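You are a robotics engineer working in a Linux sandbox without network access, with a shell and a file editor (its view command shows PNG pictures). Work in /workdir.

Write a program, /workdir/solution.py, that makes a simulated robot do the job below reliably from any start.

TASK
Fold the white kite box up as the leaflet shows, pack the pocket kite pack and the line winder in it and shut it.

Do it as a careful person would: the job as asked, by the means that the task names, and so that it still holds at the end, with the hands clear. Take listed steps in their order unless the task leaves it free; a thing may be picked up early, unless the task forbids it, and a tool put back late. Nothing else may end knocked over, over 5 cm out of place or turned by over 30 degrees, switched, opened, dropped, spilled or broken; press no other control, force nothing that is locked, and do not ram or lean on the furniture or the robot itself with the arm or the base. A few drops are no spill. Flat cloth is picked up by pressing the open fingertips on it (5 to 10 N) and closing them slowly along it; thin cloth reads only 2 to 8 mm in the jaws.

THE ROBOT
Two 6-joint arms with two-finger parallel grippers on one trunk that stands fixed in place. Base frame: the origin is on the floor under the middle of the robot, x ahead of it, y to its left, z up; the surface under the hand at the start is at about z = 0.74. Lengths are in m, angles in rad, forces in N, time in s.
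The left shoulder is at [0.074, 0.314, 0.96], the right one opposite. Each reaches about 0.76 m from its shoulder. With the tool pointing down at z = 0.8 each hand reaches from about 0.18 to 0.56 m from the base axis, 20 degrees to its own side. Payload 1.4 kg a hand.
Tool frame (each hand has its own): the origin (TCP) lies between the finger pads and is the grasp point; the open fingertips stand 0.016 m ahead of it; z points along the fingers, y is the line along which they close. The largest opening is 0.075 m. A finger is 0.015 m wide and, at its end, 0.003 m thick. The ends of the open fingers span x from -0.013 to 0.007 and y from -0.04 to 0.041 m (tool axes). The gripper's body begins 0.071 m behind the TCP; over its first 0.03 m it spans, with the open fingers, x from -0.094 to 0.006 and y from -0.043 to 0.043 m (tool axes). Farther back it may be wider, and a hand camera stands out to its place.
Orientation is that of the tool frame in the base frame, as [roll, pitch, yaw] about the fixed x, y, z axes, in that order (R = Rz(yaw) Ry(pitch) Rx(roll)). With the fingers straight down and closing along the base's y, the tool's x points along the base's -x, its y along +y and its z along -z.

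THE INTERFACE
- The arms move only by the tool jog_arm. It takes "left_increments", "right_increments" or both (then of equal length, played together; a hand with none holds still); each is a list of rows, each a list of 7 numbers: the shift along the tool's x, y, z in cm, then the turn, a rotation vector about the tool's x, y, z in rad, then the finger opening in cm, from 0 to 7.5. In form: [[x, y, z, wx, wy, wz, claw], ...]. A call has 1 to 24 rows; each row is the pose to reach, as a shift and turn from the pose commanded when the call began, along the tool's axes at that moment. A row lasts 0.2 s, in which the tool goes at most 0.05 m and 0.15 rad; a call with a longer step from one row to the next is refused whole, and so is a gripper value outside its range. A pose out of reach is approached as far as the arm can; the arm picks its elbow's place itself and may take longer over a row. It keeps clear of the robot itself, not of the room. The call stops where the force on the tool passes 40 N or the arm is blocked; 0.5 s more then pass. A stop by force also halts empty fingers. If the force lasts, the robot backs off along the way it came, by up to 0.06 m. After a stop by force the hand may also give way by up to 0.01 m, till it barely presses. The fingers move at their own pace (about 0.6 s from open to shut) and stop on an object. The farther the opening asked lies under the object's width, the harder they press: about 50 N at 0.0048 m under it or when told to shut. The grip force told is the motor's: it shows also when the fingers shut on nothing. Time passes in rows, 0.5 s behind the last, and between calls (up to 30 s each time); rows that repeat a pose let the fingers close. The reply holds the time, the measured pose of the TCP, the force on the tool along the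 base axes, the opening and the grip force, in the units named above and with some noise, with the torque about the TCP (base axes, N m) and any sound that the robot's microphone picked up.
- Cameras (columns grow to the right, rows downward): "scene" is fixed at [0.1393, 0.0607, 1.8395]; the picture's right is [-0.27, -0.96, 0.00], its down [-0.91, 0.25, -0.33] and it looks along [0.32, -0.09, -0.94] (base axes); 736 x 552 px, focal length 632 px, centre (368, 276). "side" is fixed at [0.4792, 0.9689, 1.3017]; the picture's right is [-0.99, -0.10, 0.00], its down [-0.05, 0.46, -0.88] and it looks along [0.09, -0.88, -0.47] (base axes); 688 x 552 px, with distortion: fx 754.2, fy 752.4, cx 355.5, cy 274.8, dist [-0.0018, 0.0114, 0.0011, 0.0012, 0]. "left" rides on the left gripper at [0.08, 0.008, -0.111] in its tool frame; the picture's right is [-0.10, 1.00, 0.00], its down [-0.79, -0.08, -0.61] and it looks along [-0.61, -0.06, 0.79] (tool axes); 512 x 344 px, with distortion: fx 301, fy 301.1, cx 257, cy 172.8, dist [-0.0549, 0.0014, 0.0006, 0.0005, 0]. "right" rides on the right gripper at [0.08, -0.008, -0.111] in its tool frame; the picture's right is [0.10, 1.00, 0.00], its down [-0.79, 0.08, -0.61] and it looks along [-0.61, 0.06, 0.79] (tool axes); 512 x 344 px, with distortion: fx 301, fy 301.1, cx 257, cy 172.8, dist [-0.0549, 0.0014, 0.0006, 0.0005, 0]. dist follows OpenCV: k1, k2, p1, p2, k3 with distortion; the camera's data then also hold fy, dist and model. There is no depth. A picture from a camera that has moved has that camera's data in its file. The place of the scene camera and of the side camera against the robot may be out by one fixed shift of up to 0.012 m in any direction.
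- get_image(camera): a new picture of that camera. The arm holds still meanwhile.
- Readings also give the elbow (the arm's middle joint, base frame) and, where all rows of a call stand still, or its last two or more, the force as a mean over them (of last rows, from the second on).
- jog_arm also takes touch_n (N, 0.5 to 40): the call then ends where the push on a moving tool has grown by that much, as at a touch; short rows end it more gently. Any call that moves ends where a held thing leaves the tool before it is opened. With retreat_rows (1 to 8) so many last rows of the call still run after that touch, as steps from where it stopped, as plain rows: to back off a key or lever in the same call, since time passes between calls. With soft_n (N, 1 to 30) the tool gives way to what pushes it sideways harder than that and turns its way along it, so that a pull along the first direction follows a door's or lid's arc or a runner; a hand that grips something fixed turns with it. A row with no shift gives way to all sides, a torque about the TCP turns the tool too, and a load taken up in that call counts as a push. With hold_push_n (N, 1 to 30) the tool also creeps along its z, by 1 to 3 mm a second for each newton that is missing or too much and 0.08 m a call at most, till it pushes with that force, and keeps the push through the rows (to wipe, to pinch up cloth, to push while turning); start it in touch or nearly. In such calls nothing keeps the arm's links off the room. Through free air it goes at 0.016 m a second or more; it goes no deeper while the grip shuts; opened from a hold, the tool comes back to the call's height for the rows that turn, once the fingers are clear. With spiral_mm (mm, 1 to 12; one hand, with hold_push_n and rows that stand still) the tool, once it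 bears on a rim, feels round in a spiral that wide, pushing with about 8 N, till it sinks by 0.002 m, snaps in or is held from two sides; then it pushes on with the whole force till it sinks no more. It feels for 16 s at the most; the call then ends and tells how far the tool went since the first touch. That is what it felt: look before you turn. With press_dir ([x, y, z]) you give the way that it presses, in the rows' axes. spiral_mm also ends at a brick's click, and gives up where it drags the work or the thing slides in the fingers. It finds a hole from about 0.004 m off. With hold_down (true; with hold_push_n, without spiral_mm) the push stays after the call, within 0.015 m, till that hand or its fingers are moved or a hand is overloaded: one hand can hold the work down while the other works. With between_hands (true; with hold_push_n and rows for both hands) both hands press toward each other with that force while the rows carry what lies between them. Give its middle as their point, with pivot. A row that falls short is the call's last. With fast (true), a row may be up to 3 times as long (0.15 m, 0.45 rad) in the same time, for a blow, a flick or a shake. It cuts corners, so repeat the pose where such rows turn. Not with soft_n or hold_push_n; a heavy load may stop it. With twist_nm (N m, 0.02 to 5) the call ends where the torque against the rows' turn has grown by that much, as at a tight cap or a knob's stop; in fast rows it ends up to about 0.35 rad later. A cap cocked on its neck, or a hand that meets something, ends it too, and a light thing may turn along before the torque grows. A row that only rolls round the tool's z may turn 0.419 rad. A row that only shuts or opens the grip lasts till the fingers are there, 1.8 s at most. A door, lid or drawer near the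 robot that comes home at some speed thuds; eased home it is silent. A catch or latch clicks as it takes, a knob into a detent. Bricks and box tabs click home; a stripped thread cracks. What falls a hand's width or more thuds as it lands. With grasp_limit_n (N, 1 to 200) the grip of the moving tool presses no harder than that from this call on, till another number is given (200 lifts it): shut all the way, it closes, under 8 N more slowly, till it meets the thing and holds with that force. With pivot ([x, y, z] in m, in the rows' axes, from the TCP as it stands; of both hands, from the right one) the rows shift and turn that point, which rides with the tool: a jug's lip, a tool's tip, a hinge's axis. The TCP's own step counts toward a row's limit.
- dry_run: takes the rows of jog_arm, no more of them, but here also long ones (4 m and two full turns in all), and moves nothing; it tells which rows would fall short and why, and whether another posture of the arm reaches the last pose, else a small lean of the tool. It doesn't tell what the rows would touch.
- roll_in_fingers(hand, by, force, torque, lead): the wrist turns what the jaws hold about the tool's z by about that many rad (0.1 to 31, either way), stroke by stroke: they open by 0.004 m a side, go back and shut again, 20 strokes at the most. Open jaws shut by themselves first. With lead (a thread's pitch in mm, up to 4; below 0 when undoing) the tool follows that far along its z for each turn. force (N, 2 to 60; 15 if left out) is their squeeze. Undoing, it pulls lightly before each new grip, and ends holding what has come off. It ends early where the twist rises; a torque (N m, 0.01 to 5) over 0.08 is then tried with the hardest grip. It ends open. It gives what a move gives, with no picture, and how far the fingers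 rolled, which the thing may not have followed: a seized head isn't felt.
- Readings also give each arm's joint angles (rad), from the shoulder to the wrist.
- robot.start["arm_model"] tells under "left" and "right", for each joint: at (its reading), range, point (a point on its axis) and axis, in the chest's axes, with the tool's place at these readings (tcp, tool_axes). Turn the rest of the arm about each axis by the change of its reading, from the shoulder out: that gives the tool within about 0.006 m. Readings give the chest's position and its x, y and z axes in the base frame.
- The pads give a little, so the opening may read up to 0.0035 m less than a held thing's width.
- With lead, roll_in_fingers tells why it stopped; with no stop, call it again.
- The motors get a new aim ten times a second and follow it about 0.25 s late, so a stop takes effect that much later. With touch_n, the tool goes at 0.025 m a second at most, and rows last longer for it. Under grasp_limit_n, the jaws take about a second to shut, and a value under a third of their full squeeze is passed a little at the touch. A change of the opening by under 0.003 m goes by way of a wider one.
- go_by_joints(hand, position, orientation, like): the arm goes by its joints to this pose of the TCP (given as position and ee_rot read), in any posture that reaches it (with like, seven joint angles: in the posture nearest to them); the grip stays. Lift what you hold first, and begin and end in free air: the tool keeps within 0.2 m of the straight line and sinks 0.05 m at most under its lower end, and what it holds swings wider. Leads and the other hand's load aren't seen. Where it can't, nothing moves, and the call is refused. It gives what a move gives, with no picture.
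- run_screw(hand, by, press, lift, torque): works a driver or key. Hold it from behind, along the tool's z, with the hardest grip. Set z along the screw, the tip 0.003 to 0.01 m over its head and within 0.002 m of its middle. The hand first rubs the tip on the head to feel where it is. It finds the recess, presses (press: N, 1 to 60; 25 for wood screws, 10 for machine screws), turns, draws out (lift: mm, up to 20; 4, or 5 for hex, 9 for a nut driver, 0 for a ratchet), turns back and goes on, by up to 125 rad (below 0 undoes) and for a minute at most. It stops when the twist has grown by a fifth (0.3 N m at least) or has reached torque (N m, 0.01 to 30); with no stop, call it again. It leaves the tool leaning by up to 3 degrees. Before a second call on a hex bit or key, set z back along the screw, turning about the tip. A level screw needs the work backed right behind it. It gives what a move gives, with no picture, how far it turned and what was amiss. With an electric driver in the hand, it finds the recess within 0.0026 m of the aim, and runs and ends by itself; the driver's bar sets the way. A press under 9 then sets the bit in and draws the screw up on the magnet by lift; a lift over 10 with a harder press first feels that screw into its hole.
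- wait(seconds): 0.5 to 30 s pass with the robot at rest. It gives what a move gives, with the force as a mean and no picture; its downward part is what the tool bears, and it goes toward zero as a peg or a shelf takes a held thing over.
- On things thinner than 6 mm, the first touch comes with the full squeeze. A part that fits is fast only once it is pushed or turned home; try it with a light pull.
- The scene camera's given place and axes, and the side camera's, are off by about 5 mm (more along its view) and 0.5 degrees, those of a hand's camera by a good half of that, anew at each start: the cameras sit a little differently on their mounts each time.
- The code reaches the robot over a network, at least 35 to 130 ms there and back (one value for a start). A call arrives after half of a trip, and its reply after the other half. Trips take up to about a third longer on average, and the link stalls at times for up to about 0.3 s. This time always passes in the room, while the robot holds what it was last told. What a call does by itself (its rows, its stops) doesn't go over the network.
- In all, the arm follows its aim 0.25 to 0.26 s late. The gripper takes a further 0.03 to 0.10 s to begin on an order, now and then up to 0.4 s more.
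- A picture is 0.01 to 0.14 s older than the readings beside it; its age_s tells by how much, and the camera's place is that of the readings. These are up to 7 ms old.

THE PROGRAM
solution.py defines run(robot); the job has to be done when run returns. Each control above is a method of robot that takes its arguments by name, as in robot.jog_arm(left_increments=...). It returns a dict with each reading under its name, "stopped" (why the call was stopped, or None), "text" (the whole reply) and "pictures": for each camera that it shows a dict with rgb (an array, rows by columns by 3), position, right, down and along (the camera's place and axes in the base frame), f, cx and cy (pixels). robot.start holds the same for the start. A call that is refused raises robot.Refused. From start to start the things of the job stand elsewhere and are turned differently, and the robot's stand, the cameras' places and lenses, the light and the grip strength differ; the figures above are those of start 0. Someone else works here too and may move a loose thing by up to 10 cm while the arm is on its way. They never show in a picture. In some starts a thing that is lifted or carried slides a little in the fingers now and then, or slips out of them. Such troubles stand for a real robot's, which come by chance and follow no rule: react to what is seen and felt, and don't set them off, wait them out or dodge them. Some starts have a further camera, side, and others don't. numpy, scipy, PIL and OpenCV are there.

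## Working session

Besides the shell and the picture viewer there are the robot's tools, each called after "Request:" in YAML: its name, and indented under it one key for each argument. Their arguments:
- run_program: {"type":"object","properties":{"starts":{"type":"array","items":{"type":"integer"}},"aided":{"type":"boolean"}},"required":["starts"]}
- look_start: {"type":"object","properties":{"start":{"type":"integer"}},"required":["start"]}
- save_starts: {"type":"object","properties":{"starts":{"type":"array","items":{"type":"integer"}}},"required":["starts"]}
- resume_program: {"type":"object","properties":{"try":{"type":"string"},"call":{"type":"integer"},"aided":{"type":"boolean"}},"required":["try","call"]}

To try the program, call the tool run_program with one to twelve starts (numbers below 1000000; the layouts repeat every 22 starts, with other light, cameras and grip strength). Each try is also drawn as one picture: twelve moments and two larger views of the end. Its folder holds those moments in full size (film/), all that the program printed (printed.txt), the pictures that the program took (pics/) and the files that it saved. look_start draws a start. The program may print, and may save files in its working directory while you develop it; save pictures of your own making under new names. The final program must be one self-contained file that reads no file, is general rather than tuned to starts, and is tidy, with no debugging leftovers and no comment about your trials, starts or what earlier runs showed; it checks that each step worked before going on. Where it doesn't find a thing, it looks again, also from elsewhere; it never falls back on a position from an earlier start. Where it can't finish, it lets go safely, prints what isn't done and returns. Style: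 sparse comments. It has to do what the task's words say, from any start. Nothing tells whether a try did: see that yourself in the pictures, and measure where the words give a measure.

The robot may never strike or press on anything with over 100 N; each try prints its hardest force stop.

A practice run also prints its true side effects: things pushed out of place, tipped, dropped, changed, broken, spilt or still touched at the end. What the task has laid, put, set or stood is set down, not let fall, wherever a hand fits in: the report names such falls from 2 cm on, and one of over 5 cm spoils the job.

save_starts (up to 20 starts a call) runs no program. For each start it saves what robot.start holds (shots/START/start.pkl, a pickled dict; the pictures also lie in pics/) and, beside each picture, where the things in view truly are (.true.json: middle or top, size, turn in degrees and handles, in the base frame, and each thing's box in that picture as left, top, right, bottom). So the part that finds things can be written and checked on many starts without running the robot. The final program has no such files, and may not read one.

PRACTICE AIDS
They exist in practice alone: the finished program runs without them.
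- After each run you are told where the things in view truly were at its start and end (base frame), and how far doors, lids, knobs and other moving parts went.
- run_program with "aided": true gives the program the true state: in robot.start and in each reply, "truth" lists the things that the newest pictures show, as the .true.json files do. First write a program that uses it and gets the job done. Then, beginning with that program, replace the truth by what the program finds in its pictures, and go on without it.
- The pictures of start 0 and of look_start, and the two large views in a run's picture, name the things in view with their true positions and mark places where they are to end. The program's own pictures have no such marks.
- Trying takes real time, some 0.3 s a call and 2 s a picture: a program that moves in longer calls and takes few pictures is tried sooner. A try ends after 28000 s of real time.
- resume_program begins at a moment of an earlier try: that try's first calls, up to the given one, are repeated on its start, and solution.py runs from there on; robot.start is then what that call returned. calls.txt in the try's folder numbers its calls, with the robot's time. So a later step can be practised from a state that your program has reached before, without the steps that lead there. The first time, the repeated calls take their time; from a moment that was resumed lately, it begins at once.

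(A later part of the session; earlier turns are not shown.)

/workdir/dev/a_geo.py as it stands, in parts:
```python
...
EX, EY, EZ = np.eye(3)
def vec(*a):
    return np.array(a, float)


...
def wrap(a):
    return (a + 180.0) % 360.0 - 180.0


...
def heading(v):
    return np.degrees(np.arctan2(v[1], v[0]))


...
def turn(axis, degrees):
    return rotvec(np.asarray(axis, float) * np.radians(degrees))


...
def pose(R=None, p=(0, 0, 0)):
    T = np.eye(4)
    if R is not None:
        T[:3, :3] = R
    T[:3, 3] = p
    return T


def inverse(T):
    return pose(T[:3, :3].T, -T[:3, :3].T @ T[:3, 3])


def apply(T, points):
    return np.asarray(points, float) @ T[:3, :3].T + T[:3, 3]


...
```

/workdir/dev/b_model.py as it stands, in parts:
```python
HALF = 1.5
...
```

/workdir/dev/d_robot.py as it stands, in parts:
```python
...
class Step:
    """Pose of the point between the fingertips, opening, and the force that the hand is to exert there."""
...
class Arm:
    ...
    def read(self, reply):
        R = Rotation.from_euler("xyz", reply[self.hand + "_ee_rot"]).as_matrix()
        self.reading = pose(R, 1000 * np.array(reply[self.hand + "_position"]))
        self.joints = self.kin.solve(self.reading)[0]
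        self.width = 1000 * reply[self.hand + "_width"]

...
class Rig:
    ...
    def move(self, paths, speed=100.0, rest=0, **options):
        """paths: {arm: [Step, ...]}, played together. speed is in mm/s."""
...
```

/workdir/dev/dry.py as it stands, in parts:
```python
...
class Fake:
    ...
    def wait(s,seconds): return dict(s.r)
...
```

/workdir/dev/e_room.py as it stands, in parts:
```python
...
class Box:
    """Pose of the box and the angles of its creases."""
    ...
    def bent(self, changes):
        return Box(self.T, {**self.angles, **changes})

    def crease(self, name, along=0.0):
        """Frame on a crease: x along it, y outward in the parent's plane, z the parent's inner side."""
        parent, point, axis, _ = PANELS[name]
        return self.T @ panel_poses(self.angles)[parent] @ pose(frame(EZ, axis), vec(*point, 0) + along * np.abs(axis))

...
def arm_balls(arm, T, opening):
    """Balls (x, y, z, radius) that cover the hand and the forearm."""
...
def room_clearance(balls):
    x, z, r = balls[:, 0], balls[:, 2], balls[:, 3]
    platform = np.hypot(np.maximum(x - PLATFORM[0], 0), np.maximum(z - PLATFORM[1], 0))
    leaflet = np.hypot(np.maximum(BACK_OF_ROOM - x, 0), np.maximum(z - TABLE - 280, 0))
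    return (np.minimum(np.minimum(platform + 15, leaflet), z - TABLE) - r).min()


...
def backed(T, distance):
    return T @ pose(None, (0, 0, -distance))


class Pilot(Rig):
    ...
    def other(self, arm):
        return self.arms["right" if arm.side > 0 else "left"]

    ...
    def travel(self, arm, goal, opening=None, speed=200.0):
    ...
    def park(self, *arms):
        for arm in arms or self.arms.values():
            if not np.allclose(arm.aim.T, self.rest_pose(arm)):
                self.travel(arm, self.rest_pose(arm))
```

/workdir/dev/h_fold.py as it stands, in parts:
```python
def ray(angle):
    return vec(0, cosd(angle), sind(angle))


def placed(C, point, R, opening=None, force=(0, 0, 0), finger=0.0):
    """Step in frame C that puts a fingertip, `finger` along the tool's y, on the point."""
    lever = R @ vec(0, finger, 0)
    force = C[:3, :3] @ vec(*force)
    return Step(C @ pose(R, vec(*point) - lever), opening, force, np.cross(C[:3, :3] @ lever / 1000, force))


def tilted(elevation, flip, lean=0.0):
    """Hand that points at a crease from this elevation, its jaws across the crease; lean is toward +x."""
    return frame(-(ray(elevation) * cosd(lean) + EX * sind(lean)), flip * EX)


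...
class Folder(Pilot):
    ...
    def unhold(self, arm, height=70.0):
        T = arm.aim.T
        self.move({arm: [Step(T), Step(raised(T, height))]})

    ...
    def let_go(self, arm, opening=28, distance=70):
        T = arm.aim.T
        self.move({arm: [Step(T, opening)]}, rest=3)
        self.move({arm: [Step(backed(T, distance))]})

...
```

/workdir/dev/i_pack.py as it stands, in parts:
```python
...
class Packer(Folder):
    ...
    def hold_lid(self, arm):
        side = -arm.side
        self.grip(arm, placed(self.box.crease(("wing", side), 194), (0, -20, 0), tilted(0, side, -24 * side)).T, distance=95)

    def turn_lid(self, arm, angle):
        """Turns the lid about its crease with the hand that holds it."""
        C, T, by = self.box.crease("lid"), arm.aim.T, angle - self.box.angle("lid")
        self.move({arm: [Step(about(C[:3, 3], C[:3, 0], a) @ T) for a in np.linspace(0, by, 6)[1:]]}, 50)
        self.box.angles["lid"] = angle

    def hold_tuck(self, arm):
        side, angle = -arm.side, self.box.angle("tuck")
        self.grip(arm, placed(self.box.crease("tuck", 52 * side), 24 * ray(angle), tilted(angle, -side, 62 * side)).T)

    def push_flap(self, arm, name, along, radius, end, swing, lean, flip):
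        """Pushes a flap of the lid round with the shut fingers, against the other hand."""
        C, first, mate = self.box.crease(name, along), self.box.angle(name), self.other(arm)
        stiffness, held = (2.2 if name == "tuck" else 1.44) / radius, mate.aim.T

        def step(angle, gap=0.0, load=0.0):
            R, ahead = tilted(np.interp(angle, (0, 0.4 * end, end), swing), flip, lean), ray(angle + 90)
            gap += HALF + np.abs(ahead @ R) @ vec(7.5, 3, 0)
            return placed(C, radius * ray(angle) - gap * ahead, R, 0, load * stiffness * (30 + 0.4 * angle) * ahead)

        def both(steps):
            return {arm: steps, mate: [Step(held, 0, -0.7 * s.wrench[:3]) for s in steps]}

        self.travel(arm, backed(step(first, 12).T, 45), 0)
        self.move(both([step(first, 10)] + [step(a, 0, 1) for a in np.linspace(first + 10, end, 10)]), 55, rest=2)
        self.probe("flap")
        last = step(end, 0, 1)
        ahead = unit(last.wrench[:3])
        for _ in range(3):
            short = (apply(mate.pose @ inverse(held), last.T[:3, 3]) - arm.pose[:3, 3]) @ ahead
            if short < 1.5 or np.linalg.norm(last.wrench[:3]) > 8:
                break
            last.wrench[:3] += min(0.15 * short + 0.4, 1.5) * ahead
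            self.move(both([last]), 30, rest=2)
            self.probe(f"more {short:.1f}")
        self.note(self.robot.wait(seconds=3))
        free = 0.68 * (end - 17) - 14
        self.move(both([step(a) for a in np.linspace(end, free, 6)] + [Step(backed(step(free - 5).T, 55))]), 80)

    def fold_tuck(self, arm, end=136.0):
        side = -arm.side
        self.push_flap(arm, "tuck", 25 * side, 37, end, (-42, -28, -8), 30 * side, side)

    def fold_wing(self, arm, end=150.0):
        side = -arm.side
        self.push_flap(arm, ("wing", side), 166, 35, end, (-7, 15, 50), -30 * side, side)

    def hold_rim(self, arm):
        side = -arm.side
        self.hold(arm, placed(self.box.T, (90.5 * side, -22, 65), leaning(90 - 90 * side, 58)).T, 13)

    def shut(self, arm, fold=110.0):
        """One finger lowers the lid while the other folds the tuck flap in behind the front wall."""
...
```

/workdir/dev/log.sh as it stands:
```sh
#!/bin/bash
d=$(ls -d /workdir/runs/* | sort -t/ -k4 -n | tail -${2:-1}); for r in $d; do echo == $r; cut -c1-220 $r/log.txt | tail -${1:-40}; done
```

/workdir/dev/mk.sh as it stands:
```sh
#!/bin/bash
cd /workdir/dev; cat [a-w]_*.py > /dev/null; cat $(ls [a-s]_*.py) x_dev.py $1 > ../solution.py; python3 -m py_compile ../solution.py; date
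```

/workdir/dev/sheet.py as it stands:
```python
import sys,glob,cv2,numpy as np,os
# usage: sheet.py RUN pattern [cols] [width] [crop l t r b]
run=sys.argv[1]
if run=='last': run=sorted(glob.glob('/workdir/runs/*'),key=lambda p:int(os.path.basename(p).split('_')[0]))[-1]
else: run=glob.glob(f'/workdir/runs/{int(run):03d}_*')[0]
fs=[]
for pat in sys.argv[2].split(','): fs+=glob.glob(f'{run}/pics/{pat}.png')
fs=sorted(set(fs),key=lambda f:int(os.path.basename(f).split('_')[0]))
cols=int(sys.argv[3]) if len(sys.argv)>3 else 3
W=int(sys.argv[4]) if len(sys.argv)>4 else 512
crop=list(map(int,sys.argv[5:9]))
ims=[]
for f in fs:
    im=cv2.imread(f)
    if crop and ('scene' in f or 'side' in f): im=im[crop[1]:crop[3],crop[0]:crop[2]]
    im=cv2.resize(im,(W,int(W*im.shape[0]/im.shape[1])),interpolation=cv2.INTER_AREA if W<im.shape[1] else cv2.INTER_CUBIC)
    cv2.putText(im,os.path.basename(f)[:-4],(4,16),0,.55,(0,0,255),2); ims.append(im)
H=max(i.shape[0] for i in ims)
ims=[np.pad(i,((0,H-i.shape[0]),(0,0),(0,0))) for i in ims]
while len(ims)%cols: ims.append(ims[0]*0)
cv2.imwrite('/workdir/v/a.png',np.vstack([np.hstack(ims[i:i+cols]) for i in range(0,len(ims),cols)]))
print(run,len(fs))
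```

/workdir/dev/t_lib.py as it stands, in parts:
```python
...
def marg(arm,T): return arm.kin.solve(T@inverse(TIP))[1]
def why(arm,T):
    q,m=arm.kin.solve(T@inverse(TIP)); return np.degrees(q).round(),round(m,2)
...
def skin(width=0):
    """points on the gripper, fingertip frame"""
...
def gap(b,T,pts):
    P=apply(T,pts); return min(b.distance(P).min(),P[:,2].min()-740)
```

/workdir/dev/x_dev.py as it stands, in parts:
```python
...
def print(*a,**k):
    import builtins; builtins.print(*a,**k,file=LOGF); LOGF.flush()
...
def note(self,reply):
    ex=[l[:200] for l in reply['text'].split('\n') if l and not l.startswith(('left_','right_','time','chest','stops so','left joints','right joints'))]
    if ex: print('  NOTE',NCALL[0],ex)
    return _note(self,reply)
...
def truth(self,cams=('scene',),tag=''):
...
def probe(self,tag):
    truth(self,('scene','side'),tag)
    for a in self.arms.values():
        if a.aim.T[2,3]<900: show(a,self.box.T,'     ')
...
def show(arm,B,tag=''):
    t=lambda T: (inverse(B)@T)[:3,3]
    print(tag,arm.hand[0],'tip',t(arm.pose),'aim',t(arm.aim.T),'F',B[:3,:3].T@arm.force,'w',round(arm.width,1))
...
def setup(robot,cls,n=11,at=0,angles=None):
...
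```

View /workdir/v/a.png

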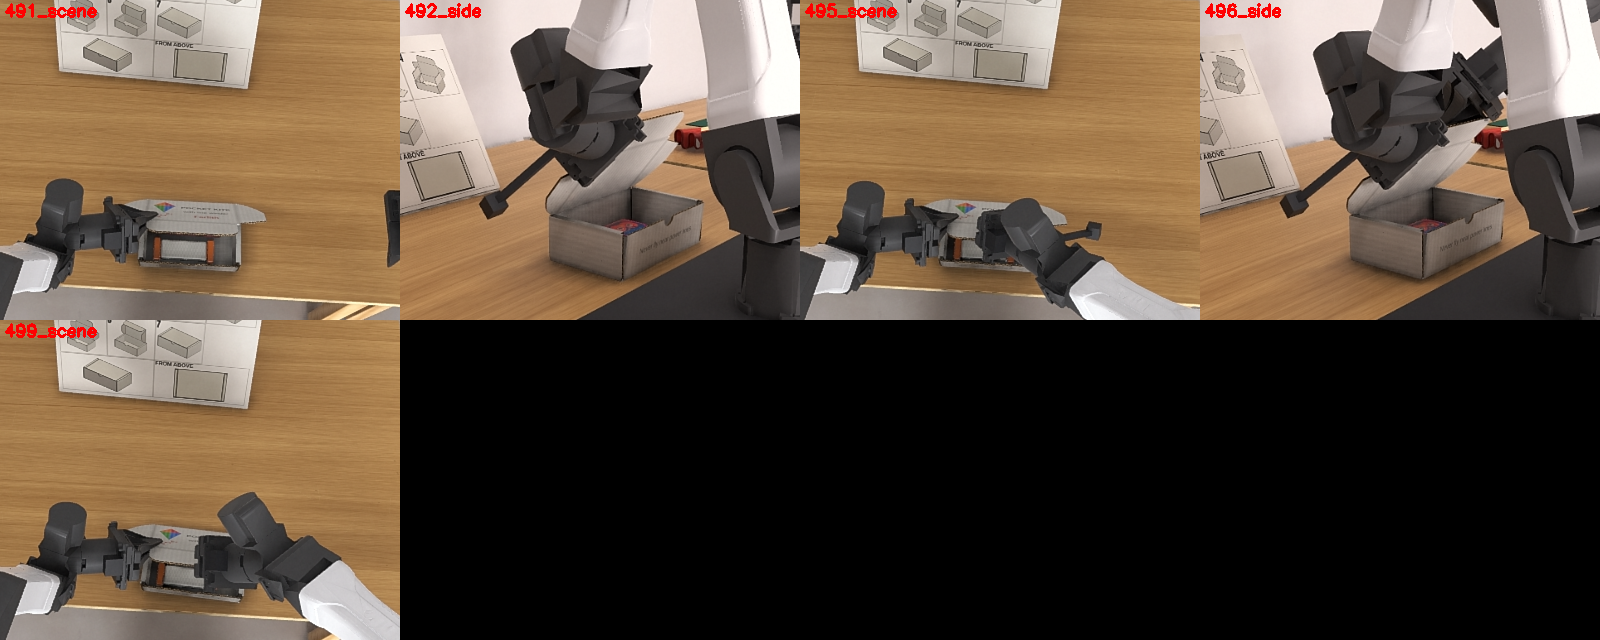

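```bash
cd /workdir && cat > dev/e1.py <<'EOF'
ERECT={'front':86,'back':88,**{(k,s):90 for k in ('front ear','back ear','outer','top','inner') for s in (1,-1)}}
def run(robot):
    job,L,R=setup(robot,Packer,at=417,angles=ERECT)
    job.things={}
    job.hold_lid(L); job.turn_lid(L,42); job.probe('held')
    C=job.box.crease('tuck',25)
    def step(angle,gap=0,f=0):
        Rr, ahead = tilted(-42, 1, 30), ray(angle + 90)
        gap += HALF + np.abs(ahead @ Rr) @ vec(7.5, 3, 0)
        return placed(C, 40 * ray(angle) - gap * ahead, Rr, 0, f* ahead)
    job.travel(R,backed(step(0,12).T,45),0)
    job.move({R:[step(0,10)]})
    for a,f in ((0,0),(10,2),(20,3),(30,4),(45,5),(60,6)):
        job.move({R:[step(a,0,f)]},30,rest=3); truth(job,('scene','side')); show(R,C,f'  {a} {f}'); show(L,C)
EOF
dev/mk.sh e1.py
```

```text
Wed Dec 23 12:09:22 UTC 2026
```

Request:
resume_program:
  try: "047_start11"
  call: 417
  aided: true

```text
start 11: the program ran to its end; ended at 722 s after 31 calls; force stops 0; side effects: gift box lid is still touched; gift box flap is still touched; gift box left dust is still touched; picture: runs/050_start11/film.png
truly, at the start (base frame, m): white kite box middle [0.427, 0.127, 0.741], turned -88.0 degrees; pocket kite pack middle [0.482, 0.465, 0.749], turned -140.0 degrees; white kite box inside top [0.431, 0.127, 0.743], turned -88.0 degrees; line winder middle [0.51, -0.203, 0.748], turned 90.0 degrees; white kite box left inner wall middle [0.419, 0.315, 0.741], turned to 0.0 degrees (shut 90.0, open 0.0); white kite box left wall top middle [0.421, 0.282, 0.741], turned to 0.0 degrees (shut 90.0, open 0.0); white kite box left front ear middle [0.338, 0.238, 0.741], turned to -0.0 degrees (shut 90.0, open 0.0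); white kite box left outer wall middle [0.422, 0.25, 0.741], turned to -0.0 degrees (shut 90.0, open 0.0); white kite box right inner wall middle [0.435, -0.061, 0.741], turned to 0.0 degrees (shut 90.0, open 0.0)
truly, at the end (base frame, m): white kite box middle [0.402, 0.01, 0.742], turned -91.0 degrees; pocket kite pack middle [0.429, 0.013, 0.753], turned 87.0 degrees; white kite box inside top [0.406, 0.01, 0.743], turned -91.0 degrees; line winder middle [0.378, 0.02, 0.752], turned -90.0 degrees; white kite box tuck flap middle [0.372, 0.01, 0.904], turned to 2.1 degrees (shut 90.0, open 0.0); white kite box left lid wing middle [0.426, 0.113, 0.843], turned to 0.0 degrees (shut 90.0, open 0.0); white kite box left wall top middle [0.404, 0.1, 0.801], turned to 83.4 degrees (shut 90.0, open 0.0); white kite box lid middle [0.425, 0.01, 0.843], turned to 41.8 degrees (shut 90.0, open 0.0); white kite box left inner wall middle [0.404, 0.097, 0.773], turned to 95.8 degrees (shut 90.0, open 0.0); white kite box left outer wall middle [0.404, 0.104, 0.772], turned to 89.5 degrees (shut 90.0, open 0.0); white kite box left front ear middle [0.369, 0.101, 0.772], turned to 89.5 degrees (shut 90.0, open 0.0); white kite box right lid wing middle [0.423, -0.094, 0.843], turned to -0.2 degrees (shut 90.0, open 0.0); white kite box right wall top middle [0.401, -0.08, 0.801], turned to 82.5 degrees (shut 90.0, open 0.0); white kite box back wall middle [0.46, 0.009, 0.771], turned to 88.4 degrees (shut 90.0, open 0.0); white kite box front wall middle [0.343, 0.011, 0.771], turned to 84.5 degrees (shut 90.0, open 0.0); white kite box right inner wall middle [0.401, -0.076, 0.772], turned to 96.8 degrees (shut 90.0, open 0.0)
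truly, parts that move: white kite box left inner wall turns from 90 (shut) to 0 (open) degrees: 0 at the start, 0 to 95.8 on the way, 95.8 at the end; white kite box left wall top turns from 90 (shut) to 0 (open) degrees: 0 at the start, 0 to 83.4 on the way, 83.4 at the end; white kite box left front ear turns from 90 (shut) to 0 (open) degrees: -0 at the start, -0 to 89.5 on the way, 89.5 at the end; white kite box left outer wall turns from 90 (shut) to 0 (open) degrees: -0 at the start, -0 to 89.5 on the way, 89.5 at the end; white kite box right inner wall turns from 90 (shut) to 0 (open) degrees: 0 at the start, 0 to 96.8 on the way, 96.8 at the end; white kite box left lid wing turns from 90 (shut) to 0 (open) degrees: 0 at the start, 0 to 0 on the way, 0 at the end; white kite box right lid wing turns from 90 (shut) to 0 (open) degrees: -0.2 at the start, -0.2 to -0.2 on the way, -0.2 at the end; white kite box right wall top turns from 90 (shut) to 0 (open) degrees: 82.5 at the start, 82.5 to 82.5 on the way, 82.5 at the end
```

```bash
cd /workdir && dev/log.sh 70
```

```text
== /workdir/runs/050_start11
421  [403, 11] -89 front=86 back=87 fe+=90 be+=90 o+=90 t+=82 i+=97 fe-=89 be-=90 o-=90 t-=83 i-=96
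428 held [402, 10] -90 front=85 lid=40
      l tip [-62.   10.9 123.8] aim [-63.2  10.4 121.5] F [-0.5 -1.   0.2] w 2.2
433  [402, 10] -90 
  0 0 r tip [-0.3 39.8 -8.3] aim [ 0.  40.  -6.2] F [1.1 1.3 0.8] w 0.0
 l tip [-86.9 -30.1  -0.6] aim [-88.2 -31.5   0.5] F [-0.5  0.5  0.5] w 2.2
436  [402, 10] -90 tuck=3
  10 2 r tip [-1.9 39.7 -5. ] aim [ 0.  40.5  0.7] F [0.9 1.3 2.1] w 0.0
 l tip [-86.9 -30.1   0.1] aim [-88.2 -31.5   0.5] F [-0.4  0.4  0.4] w 2.2
439  [402, 10] -91 
  20 3 r tip [-3.3 36.6 -4.8] aim [ 0.  39.7  7.8] F [1.9 2.3 3.7] w 0.0
 l tip [-86.9 -30.1   1. ] aim [-88.2 -31.5   0.5] F [-0.2  0.   0.1] w 2.2
442  [402, 10] -91 
  30 4 r tip [-4.5 32.4 -4.2] aim [-0.  37.6 14.8] F [2.6 3.  4.4] w 0.0
 l tip [-86.9 -30.    1.8] aim [-88.2 -31.5   0.5] F [ 0.  -0.2 -0.1] w 2.2
445  [402, 10] -91 back=88
  45 5 r tip [-6.4 22.3 -4.9] aim [-0.  32.1 24.5] F [2.6 2.3 5.2] w 0.0
 l tip [-86.8 -30.    2.1] aim [-88.2 -31.5   0.5] F [ 0.  -0.2 -0.1] w 2.2
448  [402, 10] -91 
  60 6 r tip [-6.5 10.8 -4.3] aim [-0.  25.  31.7] F [ 0.1 -2.8  5. ] w 0.0
 l tip [-86.9 -30.    2.4] aim [-88.2 -31.5   0.5] F [ 0.  -0.2 -0.1] w 2.2
```

```bash
cd /workdir && cat > /tmp/s1.py <<'EOF'
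exec(open('/workdir/dev/t_lib.py').read())
ER={'front':86,'back':87,**{(k,s):90 for k in ('front ear','back ear','outer','top','inner') for s in (1,-1)}}
pts=skin(3)
for lean in (0,10,20,30,40):
 for flip in (1,-1):
  out=[]
  for lid in (-8,0,20,42):
    b=Box(pose(turn(EZ,-90),(403,0,740)),{**ER,'lid':lid})
    H=placed(b.crease(("wing", -1), 185), (0, -20, 0), tilted(0, flip, lean)).T
    out.append((round(marg(L,H),2),round(marg(L,backed(H,95)),2),int(room_clearance(arm_balls(L,H,0)))))
  print(lean,flip,out)
print('tuck hold')
for tuck in (0,60,75,90):
  b=Box(pose(turn(EZ,-90),(403,0,740)),{**ER,'tuck':tuck})
  print(tuck,[(lean,flip,round(min(marg(R,T) for T in (H,backed(H,60))),2)) for lean in (45,62,75) for flip in (1,-1) for H in [placed(b.crease("tuck", 52), 24 * ray(tuck), tilted(tuck, flip, lean)).T]])
EOF
python3 /tmp/s1.py | sed 's/np.float64//g'
```

```text
0 1 [((-0.89), (-0.71), 28), ((-1.03), (-0.69), 31), ((-0.79), (-0.64), 25), ((-0.4), (-0.59), 18)]
0 -1 [((0.1), (-0.89), 10), ((0.1), (-1.03), 9), ((0.09), (-0.79), 10), ((-0.09), (-0.46), 14)]
10 1 [((-0.2), (0.16), 47), ((-0.17), (0.17), 50), ((-0.06), (0.14), 44), ((0.09), (0.1), 33)]
10 -1 [((0.17), (0.08), 34), ((0.2), (0.14), 34), ((0.25), (0.06), 33), ((0.31), (-0.03), 32)]
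20 1 [((0.12), (0.3), 67), ((0.12), (0.33), 71), ((0.15), (0.3), 64), ((0.22), (0.26), 49)]
20 -1 [((0.33), (0.23), 59), ((0.36), (0.32), 60), ((0.43), (0.31), 58), ((0.53), (0.3), 53)]
30 1 [((0.21), (0.3), 89), ((0.2), (0.49), 93), ((0.21), (0.47), 85), ((0.26), (0.44), 66)]
30 -1 [((0.49), (0.21), 86), ((0.53), (0.48), 87), ((0.63), (0.51), 85), ((0.54), (0.45), 74)]
40 1 [((0.23), (0.24), 111), ((0.22), (0.48), 116), ((0.22), (0.5), 106), ((0.25), (0.5), 84)]
40 -1 [((0.58), (0.13), 113), ((0.7), (0.42), 115), ((0.83), (0.72), 111), ((0.55), (0.42), 95)]
tuck hold
0 [(45, 1, (0.28)), (45, -1, (0.19)), (62, 1, (0.46)), (62, -1, (0.15)), (75, 1, (0.23)), (75, -1, (-0.05))]
60 [(45, 1, (0.42)), (45, -1, (0.31)), (62, 1, (0.44)), (62, -1, (0.32)), (75, 1, (0.3)), (75, -1, (0.23))]
75 [(45, 1, (0.2)), (45, -1, (0.33)), (62, 1, (0.29)), (62, -1, (0.39)), (75, 1, (0.26)), (75, -1, (0.24))]
90 [(45, 1, (-0.38)), (45, -1, (-0.23)), (62, 1, (-0.28)), (62, -1, (-0.02)), (75, 1, (-0.13)), (75, -1, (0.14))]
```

```bash
cd /workdir && python3 - <<'EOF'
p='dev/i_pack.py'; s=open(p).read()
s=s.replace('("wing", side), 194), (0, -20, 0), tilted(0, side, -24 * side)','("wing", side), 166), (0, -20, 0), tilted(0, side, -27 * side)')
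s=s.replace('-0.7 * s.wrench','-0.4 * s.wrench')
s=s.replace('25 * side, 37, end, (-42, -28, -8), 30 * side','25 * side, 37, end, (-28, -14, 6), 38 * side')
open(p,'w').write(s)
EOF
cat > dev/e1.py <<'EOF'
ERECT={'front':86,'back':88,**{(k,s):90 for k in ('front ear','back ear','outer','top','inner') for s in (1,-1)}}
def run(robot):
    job,L,R=setup(robot,Packer,at=417,angles=ERECT)
    job.things={}
    job.hold_lid(L); job.turn_lid(L,30); job.probe('held'); job.fold_tuck(R); job.probe('tuck'); job.box.angles.setdefault('tuck',75); job.turn_lid(L,6); job.fold_wing(R); job.probe('wing'); job.let_go(L,35,95); truth(job,('scene','side'))
    job.hold_tuck(R); job.fold_wing(L); job.let_go(R,30); job.park(); job.probe('flaps')
    job.hold_rim(L); job.shut(R); job.unhold(L); job.park(); job.probe('end'); job.robot.wait(seconds=20); job.probe('end')
EOF
dev/mk.sh e1.py; python3 dev/dry.py 403 11 -89
```

```text
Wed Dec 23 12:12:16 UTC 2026
421  [403, 11] -89 front=86 back=88 fe+=90 be+=90 o+=90 t+=90 i+=90 fe-=90 be-=90 o-=90 t-=90 i-=90
428 held [403, 11] -89 lid=30
432 flap [403, 11] -89 
436 tuck [403, 11] -89 
442 flap [403, 11] -89 lid=6 tuck=75
446 wing [403, 11] -89 
450  [403, 11] -89 
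458 flap [403, 11] -89 
467 flaps [403, 11] -89 
475 lid [403, 11] -89 
478 tuck [403, 11] -89 
481 in [403, 11] -89 
484 down [403, 11] -89 
487 pressed [403, 11] -89 
494 end [403, 11] -89 
497 end [403, 11] -89 
 cpu 2.3
```

Request:
resume_program:
  try: "047_start11"
  call: 417
  aided: true

```text
start 11: the program ran to its end; ended at 864 s after 89 calls; force stops 0; side effects: none; picture: runs/051_start11/film.png
truly, at the start (base frame, m): white kite box middle [0.427, 0.127, 0.741], turned -88.0 degrees; pocket kite pack middle [0.482, 0.465, 0.749], turned -140.0 degrees; white kite box inside top [0.431, 0.127, 0.743], turned -88.0 degrees; line winder middle [0.51, -0.203, 0.748], turned 90.0 degrees; white kite box left inner wall middle [0.419, 0.315, 0.741], turned to 0.0 degrees (shut 90.0, open 0.0); white kite box left wall top middle [0.421, 0.282, 0.741], turned to 0.0 degrees (shut 90.0, open 0.0); white kite box left front ear middle [0.338, 0.238, 0.741], turned to -0.0 degrees (shut 90.0, open 0.0); white kite box left outer wall middle [0.422, 0.25, 0.741], turned to -0.0 degrees (shut 90.0, open 0.0); white kite box right inner wall middle [0.435, -0.061, 0.741], turned to 0.0 degrees (shut 90.0, open 0.0)
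truly, at the end (base frame, m): white kite box middle [0.406, 0.004, 0.741], turned -94.0 degrees; pocket kite pack middle [0.433, 0.005, 0.752], turned 83.0 degrees; white kite box inside top [0.41, 0.003, 0.743], turned -94.0 degrees; line winder middle [0.379, 0.017, 0.751], turned -95.0 degrees; white kite box right lid wing middle [0.413, -0.1, 0.839], turned to -12.7 degrees (shut 90.0, open 0.0); white kite box right wall top middle [0.399, -0.086, 0.8], turned to 91.7 degrees (shut 90.0, open 0.0); white kite box left wall top middle [0.413, 0.094, 0.801], turned to 83.5 degrees (shut 90.0, open 0.0); white kite box left lid wing middle [0.41, 0.082, 0.818], turned to 100.3 degrees (shut 90.0, open 0.0); white kite box right front ear middle [0.365, -0.084, 0.772], turned to 89.5 degrees (shut 90.0, open 0.0); white kite box right outer wall middle [0.399, -0.09, 0.771], turned to 89.5 degrees (shut 90.0, open 0.0); white kite box left front ear middle [0.379, 0.096, 0.772], turned to 89.5 degrees (shut 90.0, open 0.0); white kite box right inner wall middle [0.4, -0.083, 0.771], turned to 87.6 degrees (shut 90.0, open 0.0); white kite box left outer wall middle [0.413, 0.097, 0.771], turned to 89.6 degrees (shut 90.0, open 0.0); white kite box left inner wall middle [0.413, 0.09, 0.772], turned to 95.8 degrees (shut 90.0, open 0.0); white kite box tuck flap middle [0.37, 0.006, 0.894], turned to -39.5 degrees (shut 90.0, open 0.0); white kite box lid middle [0.418, 0.003, 0.834], turned to 50.5 degrees (shut 90.0, open 0.0)
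truly, parts that move: white kite box left inner wall turns from 90 (shut) to 0 (open) degrees: 0 at the start, 0 to 95.8 on the way, 95.8 at the end; white kite box left wall top turns from 90 (shut) to 0 (open) degrees: 0 at the start, 0 to 83.5 on the way, 83.5 at the end; white kite box left front ear turns from 90 (shut) to 0 (open) degrees: -0 at the start, -0 to 89.7 on the way, 89.5 at the end; white kite box left outer wall turns from 90 (shut) to 0 (open) degrees: -0 at the start, -0 to 90.2 on the way, 89.6 at the end; white kite box right inner wall turns from 90 (shut) to 0 (open) degrees: 0 at the start, 0 to 96.8 on the way, 87.6 at the end; white kite box left lid wing turns from 90 (shut) to 0 (open) degrees: 0 at the start, 0 to 172 on the way, 100.3 at the end; white kite box right lid wing turns from 90 (shut) to 0 (open) degrees: -0.2 at the start, -26.9 to 5.2 on the way, -12.7 at the end; white kite box right wall top turns from 90 (shut) to 0 (open) degrees: 82.5 at the start, 82.5 to 91.7 on the way, 91.7 at the end
```

```bash
cd /workdir && dev/log.sh 70
```

```text
== /workdir/runs/051_start11
421  [403, 11] -89 front=86 back=87 fe+=90 be+=90 o+=90 t+=82 i+=97 fe-=89 be-=90 o-=90 t-=83 i-=96
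428 held [401, 12] -90 front=85 lid=28
      l tip [-61.4  37.7 107.2] aim [-61.6  37.8 105.5] F [-0.6 -1.3  0.2] w 2.2
432 flap [401, 12] -90 back=89 lid=29 tuck=27
      l tip [-60.5  34.8 105.3] aim [-61.6  37.8 105.5] F [ 0.2 -0.3  0.1] w 2.2
      r tip [ 22.6  31.  163.5] aim [ 25.   -5.5 127.1] F [ 0.1 -0.1 -3. ] w 0.0
436 tuck [390, 6] -93 lid=27 tuck=13
      l tip [-64.7  35.4 105.8] aim [-70.1  45.2 105.5] F [ 0.1  0.6 -0.4] w 2.2
442 flap [406, 11] -90 lid=7 w+=5
      l tip [-60.4  52.3 110.6] aim [-61.7  49.8 106.8] F [ 0.3 -0.6  0.1] w 2.2
      r tip [ 56.   26.4 129.4] aim [ 61.1  11.5 108.8] F [-0.8  0.6 -0.2] w 0.0
446 wing [406, 10] -90 
      l tip [-62.2  52.  110.7] aim [-62.7  49.8 106.8] F [-0.   0.1 -0.1] w 2.2
      r tip [147.9 -19.2 134.6] aim [148.  -20.1 133.9] F [ 0.5 -0.2  0.2] w 0.0
450  [406, 10] -90 lid=11
459 flap [408, 7] -90 lid=13 tuck=10 w-=147
      l tip [-74.3  32.6 105.3] aim [-57.5  24.5 106.3] F [ 5.9  4.2 -1.6] w 0.0
462 more 4.7 [412, 7] -91 
      l tip [-72.9  29.  106.3] aim [-57.9  19.4 106.3] F [ 5.2  4.6 -1.4] w 0.0
465 more 4.5 [413, 8] -91 w-=156
      l tip [-68.3  28.9 108.6] aim [-56.9  18.5 106.3] F [ 5.   5.1 -1.4] w 0.0
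468 more 2.1 [414, 9] -91 w-=169
      l tip [-61.4  30.2 115. ] aim [-55.9  17.5 106.3] F [ 4.1  5.1 -1.2] w 0.0
476 flaps [414, 8] -91 w-=100
484 lid [413, 8] -91 lid=37 w+=2 t+=84 i+=95
      l tip [-88.3 -21.8  63.8] aim [-90.5 -21.   65. ] F [ -0.6  -0.7 -11.2] w 0.0
      r tip [ 24.6 -26.8 126.6] aim [ 15.  -42.  121.9] F [-2.7 -1.7 -3.1] w 74.3
487 tuck [406, 6] -95 lid=45 tuck=2 w+=-2 t+=87 i+=92
      l tip [-89.1 -22.   63.9] aim [-91.4 -20.5  65. ] F [ -0.4  -0.6 -11.5] w 0.0
      r tip [ 14.5 -14.7 111.8] aim [ 14.1 -16.7 108.4] F [ 0.8 -0.9  0.1] w 34.4
490 in [406, 6] -95 lid=64 w+=-14 t+=90 i+=90
      l tip [-89.  -22.1  63.7] aim [-91.4 -20.5  65. ] F [ -0.2  -0.2 -11.8] w 0.0
      r tip [ 10.4 -26.3  87.4] aim [ 14.8 -27.5  80.4] F [-0.1  0.2 -2.9] w 34.7
493 down [406, 6] -95 lid=54 tuck=-20 w+=-6
      l tip [-89.1 -22.1  63.6] aim [-91.4 -20.5  65. ] F [ -0.3  -0.3 -11.5] w 0.0
      r tip [  9.6 -23.5  98.8] aim [ 16.4 -50.3  69.3] F [ -4.2   2.6 -11.6] w 60.1
496 pressed [406, 6] -95 lid=83 tuck=-67 w+=-25 t+=92 i+=88
      l tip [-89.1 -22.1  63.7] aim [-91.4 -20.5  65. ] F [ -0.3  -0.3 -11.5] w 0.0
      r tip [  7.6 -32.5  74.4] aim [ 16.4 -50.6  64.8] F [  0.2  -0.8 -10.2] w 60.1
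503 end [406, 4] -94 lid=50 tuck=-40 w+=-13
506 end [406, 4] -94 
```

```bash
cd /workdir && ls runs/051_start11/pics | grep png | tr '\n' ' '; python3 dev/sheet.py last '49[0-9]_side,49[0-9]_scene,50[0-9]_s*' 4 400 200 100 600 420 && echo ok
```

```text
481_scene.png 484_scene.png 485_side.png 491_scene.png 492_side.png 495_scene.png 496_side.png 499_scene.png 500_side.png 505_scene.png 506_side.png 509_scene.png 510_side.png 513_scene.png 514_side.png 522_scene.png 523_side.png 525_scene.png 526_side.png 528_scene.png 529_side.png 531_scene.png 532_side.png 539_scene.png 540_side.png 547_scene.png 548_side.png 550_scene.png 551_side.png 553_scene.png 554_side.png 556_scene.png 557_side.png 559_scene.png 560_side.png 566_scene.png 567_side.png 569_scene.png 570_side.png /workdir/runs/051_start11 9
ok
```

View /workdir/v/a.png

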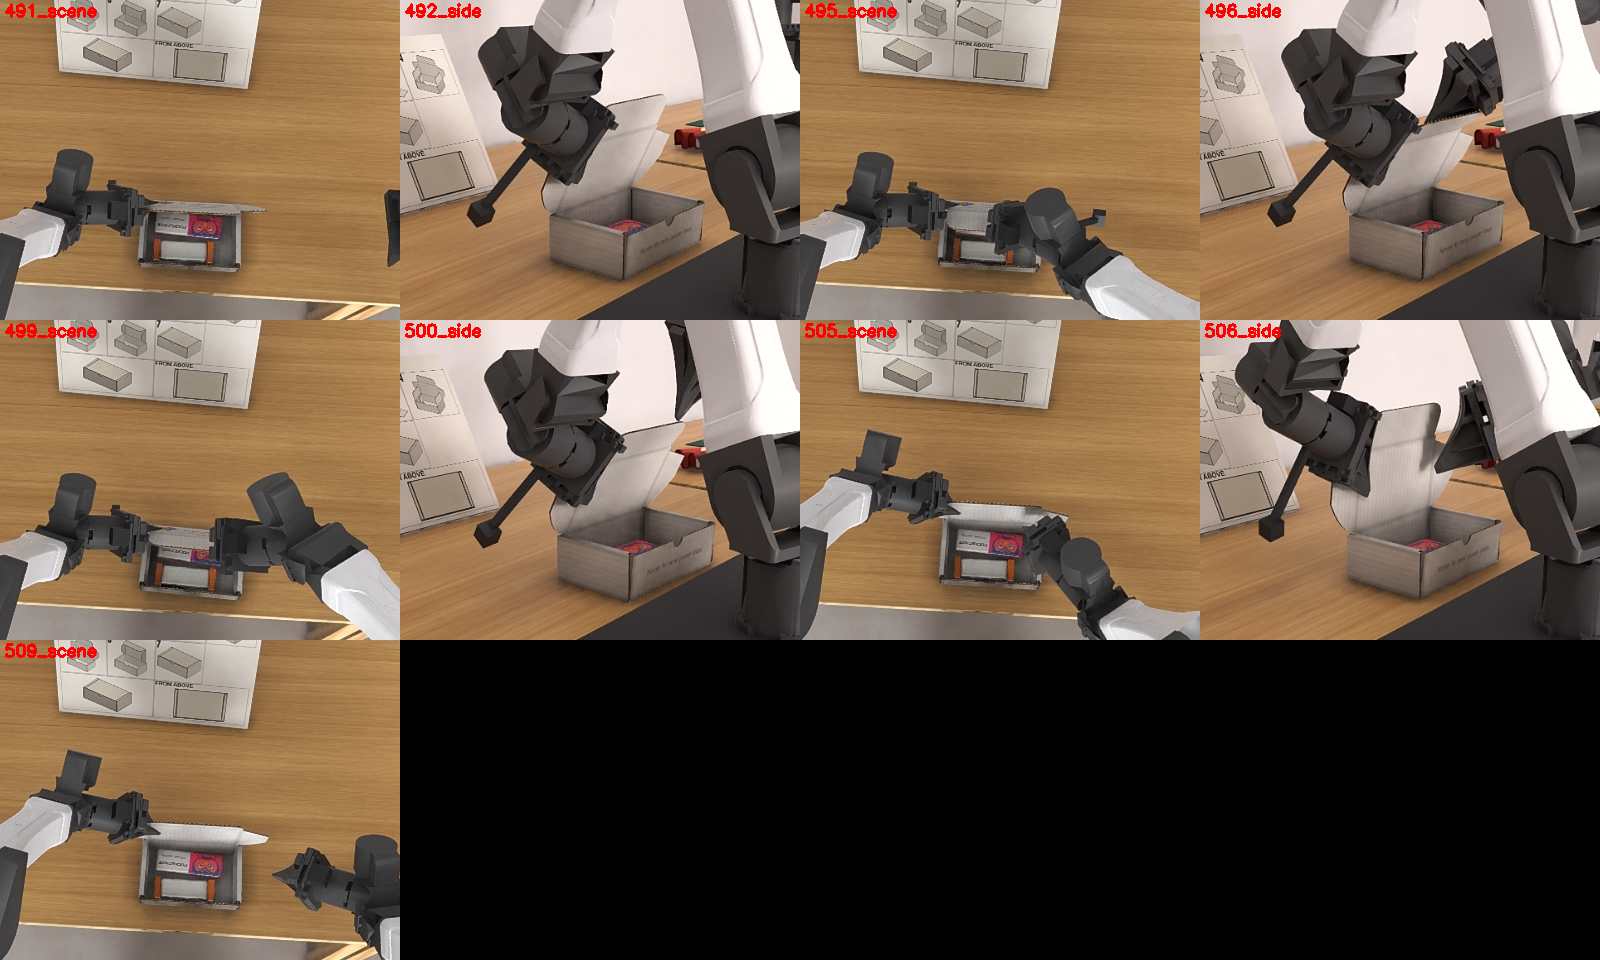

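```bash
cd /workdir && cat > /tmp/s1.py <<'EOF'
exec(open('/workdir/dev/t_lib.py').read())
print(np.degrees(R.kin.range).round().tolist())
ER={'front':86,'back':87,**{(k,s):90 for k in ('front ear','back ear','outer','top','inner') for s in (1,-1)}}
pts=skin(3); res=[]
for x,y,yaw,lid,lean,flip in product((403,440),(-40,10,60),(-90,-105,-120,-135),(-10,0,15),(60,75,90,100),(1,-1)):
    b=Box(pose(turn(EZ,yaw),(x,y,740)),{**ER,'lid':lid})
    A=np.linspace(0,136,5)
    Ts=[placed(b.crease('tuck',54),28*ray(a),tilted(a,flip,lean)).T for a in A]
    m=min(marg(R,T) for T in Ts+[backed(Ts[0],50),backed(Ts[2],50)])
    if m<0.05: continue
    hm=max((marg(L,placed(b.crease(("wing", -1), 166), (0, -20, 0), tilted(0, -1, l)).T),l) for l in (27,40))
    g=min(int(gap(b.bent({'tuck':a}),T,pts[pts[:,2]<-40])) for T,a in zip(Ts,A))
    res.append((round(min(m,hm[0]),2),round(m,2),round(hm[0],2),hm[1],x,y,yaw,lid,lean,flip,g,int(min(room_clearance(arm_balls(R,T,0)) for T in Ts))))
for r in sorted(res)[::-1][:25]: print(r)
b=Box(pose(turn(EZ,-105),(403,10,740)),ER)
for flip in (1,-1):
  for a in (0,45,90,136): print(flip,a,why(R,placed(b.crease('tuck',54),28*ray(a),tilted(a,flip,90)).T))
EOF
python3 /tmp/s1.py | sed 's/np.float64//g'
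```

```text
[[-148.0, 173.0], [-88.0, 118.0], [2.0, 175.0], [-88.0, 88.0], [2.0, 178.0], [-118.0, 118.0]]
1 0 (array([ 10.,  28., 133., -71.,  25.,   3.]), (0.3))
1 45 (array([ 15.,  27., 145., -81.,  30., -42.]), (0.12))
1 90 (array([ 17.,  39., 148., -98.,  32., -87.]), (-0.17))
1 136 (array([  15.,   55.,  140., -105.,   30., -133.]), (-0.29))
-1 0 (array([  11.,   48.,  132.,  -90.,   26., -177.]), (-1.03))
-1 45 (array([ 10.,  47., 130., -87.,  25., 138.]), (-0.35))
-1 90 (array([ 10.,  45., 129., -84.,  25.,  93.]), (0.07))
-1 136 (array([ 10.,  42., 131., -83.,  25.,  47.]), (0.09))
```

```bash
cd /workdir && python3 - <<'EOF'
p='dev/i_pack.py'; s=open(p).read()
a=s.index('    def push_flap'); b=s.index('    def fold_tuck')
s=s[:a]+'''    def push_flap(self, arm, name, along, radius, end, swing, lean, flip):
        """Pushes a flap of the lid round with the shut fingers, against the other hand, a little at a time."""
        mate, angle, extra = self.other(arm), self.box.angle(name), 0.0
        stiffness, held = (2.2 if name == "tuck" else 1.44) / radius, mate.aim.T
        crease = inverse(held) @ self.box.crease(name, along)

        def hand(angle):
            R = tilted(np.interp(angle, (0, 0.4 * end, end), swing), flip, lean)
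            return R, HALF + np.abs(ray(angle + 90) @ R) @ vec(7.5, 3, 0)

        def step(angle, gap=0.0, push=0.0):
            R, thick = hand(angle)
            return placed(mate.pose @ crease, radius * ray(angle) - (gap + thick) * ray(angle + 90), R, 0, push * ray(angle + 78))

        def play(steps, speed):
            self.move({arm: steps, mate: [Step(held, 0, -0.5 * s.wrench[:3]) for s in steps]}, speed, rest=1)

        self.travel(arm, backed(step(angle, 12).T, 45), 0)
        play([step(angle, 10)], 70)
        for _ in range(14):
            goal = min(angle + 22, end)
            play([step(a, 0, stiffness * (40 + 0.35 * a) + extra) for a in ((angle + goal) / 2, goal)], 50)
            tip = apply(inverse(mate.pose @ crease), arm.pose[:3, 3])[1:]
            angle = goal + wrap(heading(tip) - goal) + np.degrees(hand(goal)[1] / np.linalg.norm(tip))
            extra = np.clip(extra + np.clip(0.1 * (goal - angle), -1, 1.2), -1, 5)
            truth(self, tag=f"goal {goal:.0f} got {angle:.0f} r {np.linalg.norm(tip):.0f} extra {extra:.1f}")
            if angle > end - 3:
                break
        self.note(self.robot.wait(seconds=3))
        free = 0.68 * (angle - 17) - 14
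        play([step(a) for a in np.linspace(angle, free, 6)] + [Step(backed(step(free - 5).T, 55))], 80)

'''+s[b:]
s=s.replace('25 * side, 37, end','25 * side, 39, end')
open(p,'w').write(s)
EOF
cat > dev/e1.py <<'EOF'
ERECT={'front':86,'back':88,**{(k,s):90 for k in ('front ear','back ear','outer','top','inner') for s in (1,-1)}}
def look(job,tag):
    b=job.box; job.box=Box(b.T,b.angles); job.probe(tag); got=job.box; job.box=b; return got
_truth=truth
def truth(job,cams=('scene',),tag=''):
    b=job.box
    if tag.startswith('goal'): job.box=Box(b.T,b.angles); _truth(job,cams,tag); job.box=b
    else: _truth(job,cams,tag)
def run(robot):
    job,L,R=setup(robot,Packer,at=417,angles=ERECT)
    job.things={}
    job.hold_lid(L); job.turn_lid(L,25); job.fold_tuck(R); job.box.angles['tuck']=look(job,'tuck').angle('tuck'); job.turn_lid(L,5); job.fold_wing(R); look(job,'wing'); job.let_go(L,35,95); truth(job,('scene','side'))
    job.hold_tuck(R); job.fold_wing(L); job.let_go(R,30); job.park(); job.probe('flaps')
    job.hold_rim(L); job.shut(R); job.unhold(L); job.park(); job.probe('end'); job.robot.wait(seconds=20); job.probe('end')
EOF
dev/mk.sh e1.py; python3 dev/dry.py 403 11 -89 | grep -v goal
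```

```text
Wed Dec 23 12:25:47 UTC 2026
421  [403, 11] -89 front=86 back=88 fe+=90 be+=90 o+=90 t+=90 i+=90 fe-=90 be-=90 o-=90 t-=90 i-=90
438 tuck [403, 11] -89 
453 wing [403, 11] -89 
457  [403, 11] -89 
479 flaps [403, 11] -89 
487 lid [403, 11] -89 
490 tuck [403, 11] -89 
493 in [403, 11] -89 
496 down [403, 11] -89 
499 pressed [403, 11] -89 
506 end [403, 11] -89 
509 end [403, 11] -89 
 cpu 2.1
```

Request:
resume_program:
  try: "047_start11"
  call: 417
  aided: true

```text
start 11: the program ran to its end; ended at 877 s after 114 calls; force stops 0; side effects: none; picture: runs/052_start11/film.png
truly, at the start (base frame, m): white kite box middle [0.427, 0.127, 0.741], turned -88.0 degrees; pocket kite pack middle [0.482, 0.465, 0.749], turned -140.0 degrees; white kite box inside top [0.431, 0.127, 0.743], turned -88.0 degrees; line winder middle [0.51, -0.203, 0.748], turned 90.0 degrees; white kite box left inner wall middle [0.419, 0.315, 0.741], turned to 0.0 degrees (shut 90.0, open 0.0); white kite box left wall top middle [0.421, 0.282, 0.741], turned to 0.0 degrees (shut 90.0, open 0.0); white kite box left front ear middle [0.338, 0.238, 0.741], turned to -0.0 degrees (shut 90.0, open 0.0); white kite box left outer wall middle [0.422, 0.25, 0.741], turned to -0.0 degrees (shut 90.0, open 0.0); white kite box right inner wall middle [0.435, -0.061, 0.741], turned to 0.0 degrees (shut 90.0, open 0.0)
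truly, at the end (base frame, m): white kite box middle [0.4, -0.008, 0.741], turned -91.0 degrees; pocket kite pack middle [0.427, -0.006, 0.752], turned 88.0 degrees; white kite box inside top [0.404, -0.008, 0.743], turned -91.0 degrees; line winder middle [0.373, 0.003, 0.751], turned -91.0 degrees; white kite box right lid wing middle [0.397, -0.089, 0.819], turned to 91.1 degrees (shut 90.0, open 0.0); white kite box right wall top middle [0.399, -0.098, 0.801], turned to 82.8 degrees (shut 90.0, open 0.0); white kite box right front ear middle [0.365, -0.098, 0.772], turned to 89.5 degrees (shut 90.0, open 0.0); white kite box right outer wall middle [0.399, -0.101, 0.771], turned to 89.6 degrees (shut 90.0, open 0.0); white kite box right inner wall middle [0.399, -0.094, 0.772], turned to 96.5 degrees (shut 90.0, open 0.0); white kite box left lid wing middle [0.399, 0.074, 0.819], turned to 91.2 degrees (shut 90.0, open 0.0); white kite box left wall top middle [0.401, 0.082, 0.801], turned to 83.5 degrees (shut 90.0, open 0.0); white kite box left front ear middle [0.367, 0.083, 0.772], turned to 89.5 degrees (shut 90.0, open 0.0); white kite box left outer wall middle [0.401, 0.086, 0.771], turned to 89.6 degrees (shut 90.0, open 0.0); white kite box left inner wall middle [0.401, 0.079, 0.772], turned to 95.8 degrees (shut 90.0, open 0.0); white kite box tuck flap middle [0.363, -0.007, 0.894], turned to -35.6 degrees (shut 90.0, open 0.0); white kite box lid middle [0.412, -0.008, 0.835], turned to 49.9 degrees (shut 90.0, open 0.0)
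truly, parts that move: white kite box left inner wall turns from 90 (shut) to 0 (open) degrees: 0 at the start, 0 to 95.8 on the way, 95.8 at the end; white kite box left wall top turns from 90 (shut) to 0 (open) degrees: 0 at the start, 0 to 83.5 on the way, 83.5 at the end; white kite box left front ear turns from 90 (shut) to 0 (open) degrees: -0 at the start, -0 to 89.6 on the way, 89.5 at the end; white kite box left outer wall turns from 90 (shut) to 0 (open) degrees: -0 at the start, -0 to 90 on the way, 89.6 at the end; white kite box right inner wall turns from 90 (shut) to 0 (open) degrees: 0 at the start, 0 to 96.8 on the way, 96.5 at the end; white kite box left lid wing turns from 90 (shut) to 0 (open) degrees: 0 at the start, 0 to 158.3 on the way, 91.2 at the end; white kite box right lid wing turns from 90 (shut) to 0 (open) degrees: -0.2 at the start, -0.2 to 158.4 on the way, 91.1 at the end; white kite box right wall top turns from 90 (shut) to 0 (open) degrees: 82.5 at the start, 82.5 to 82.8 on the way, 82.8 at the end
```

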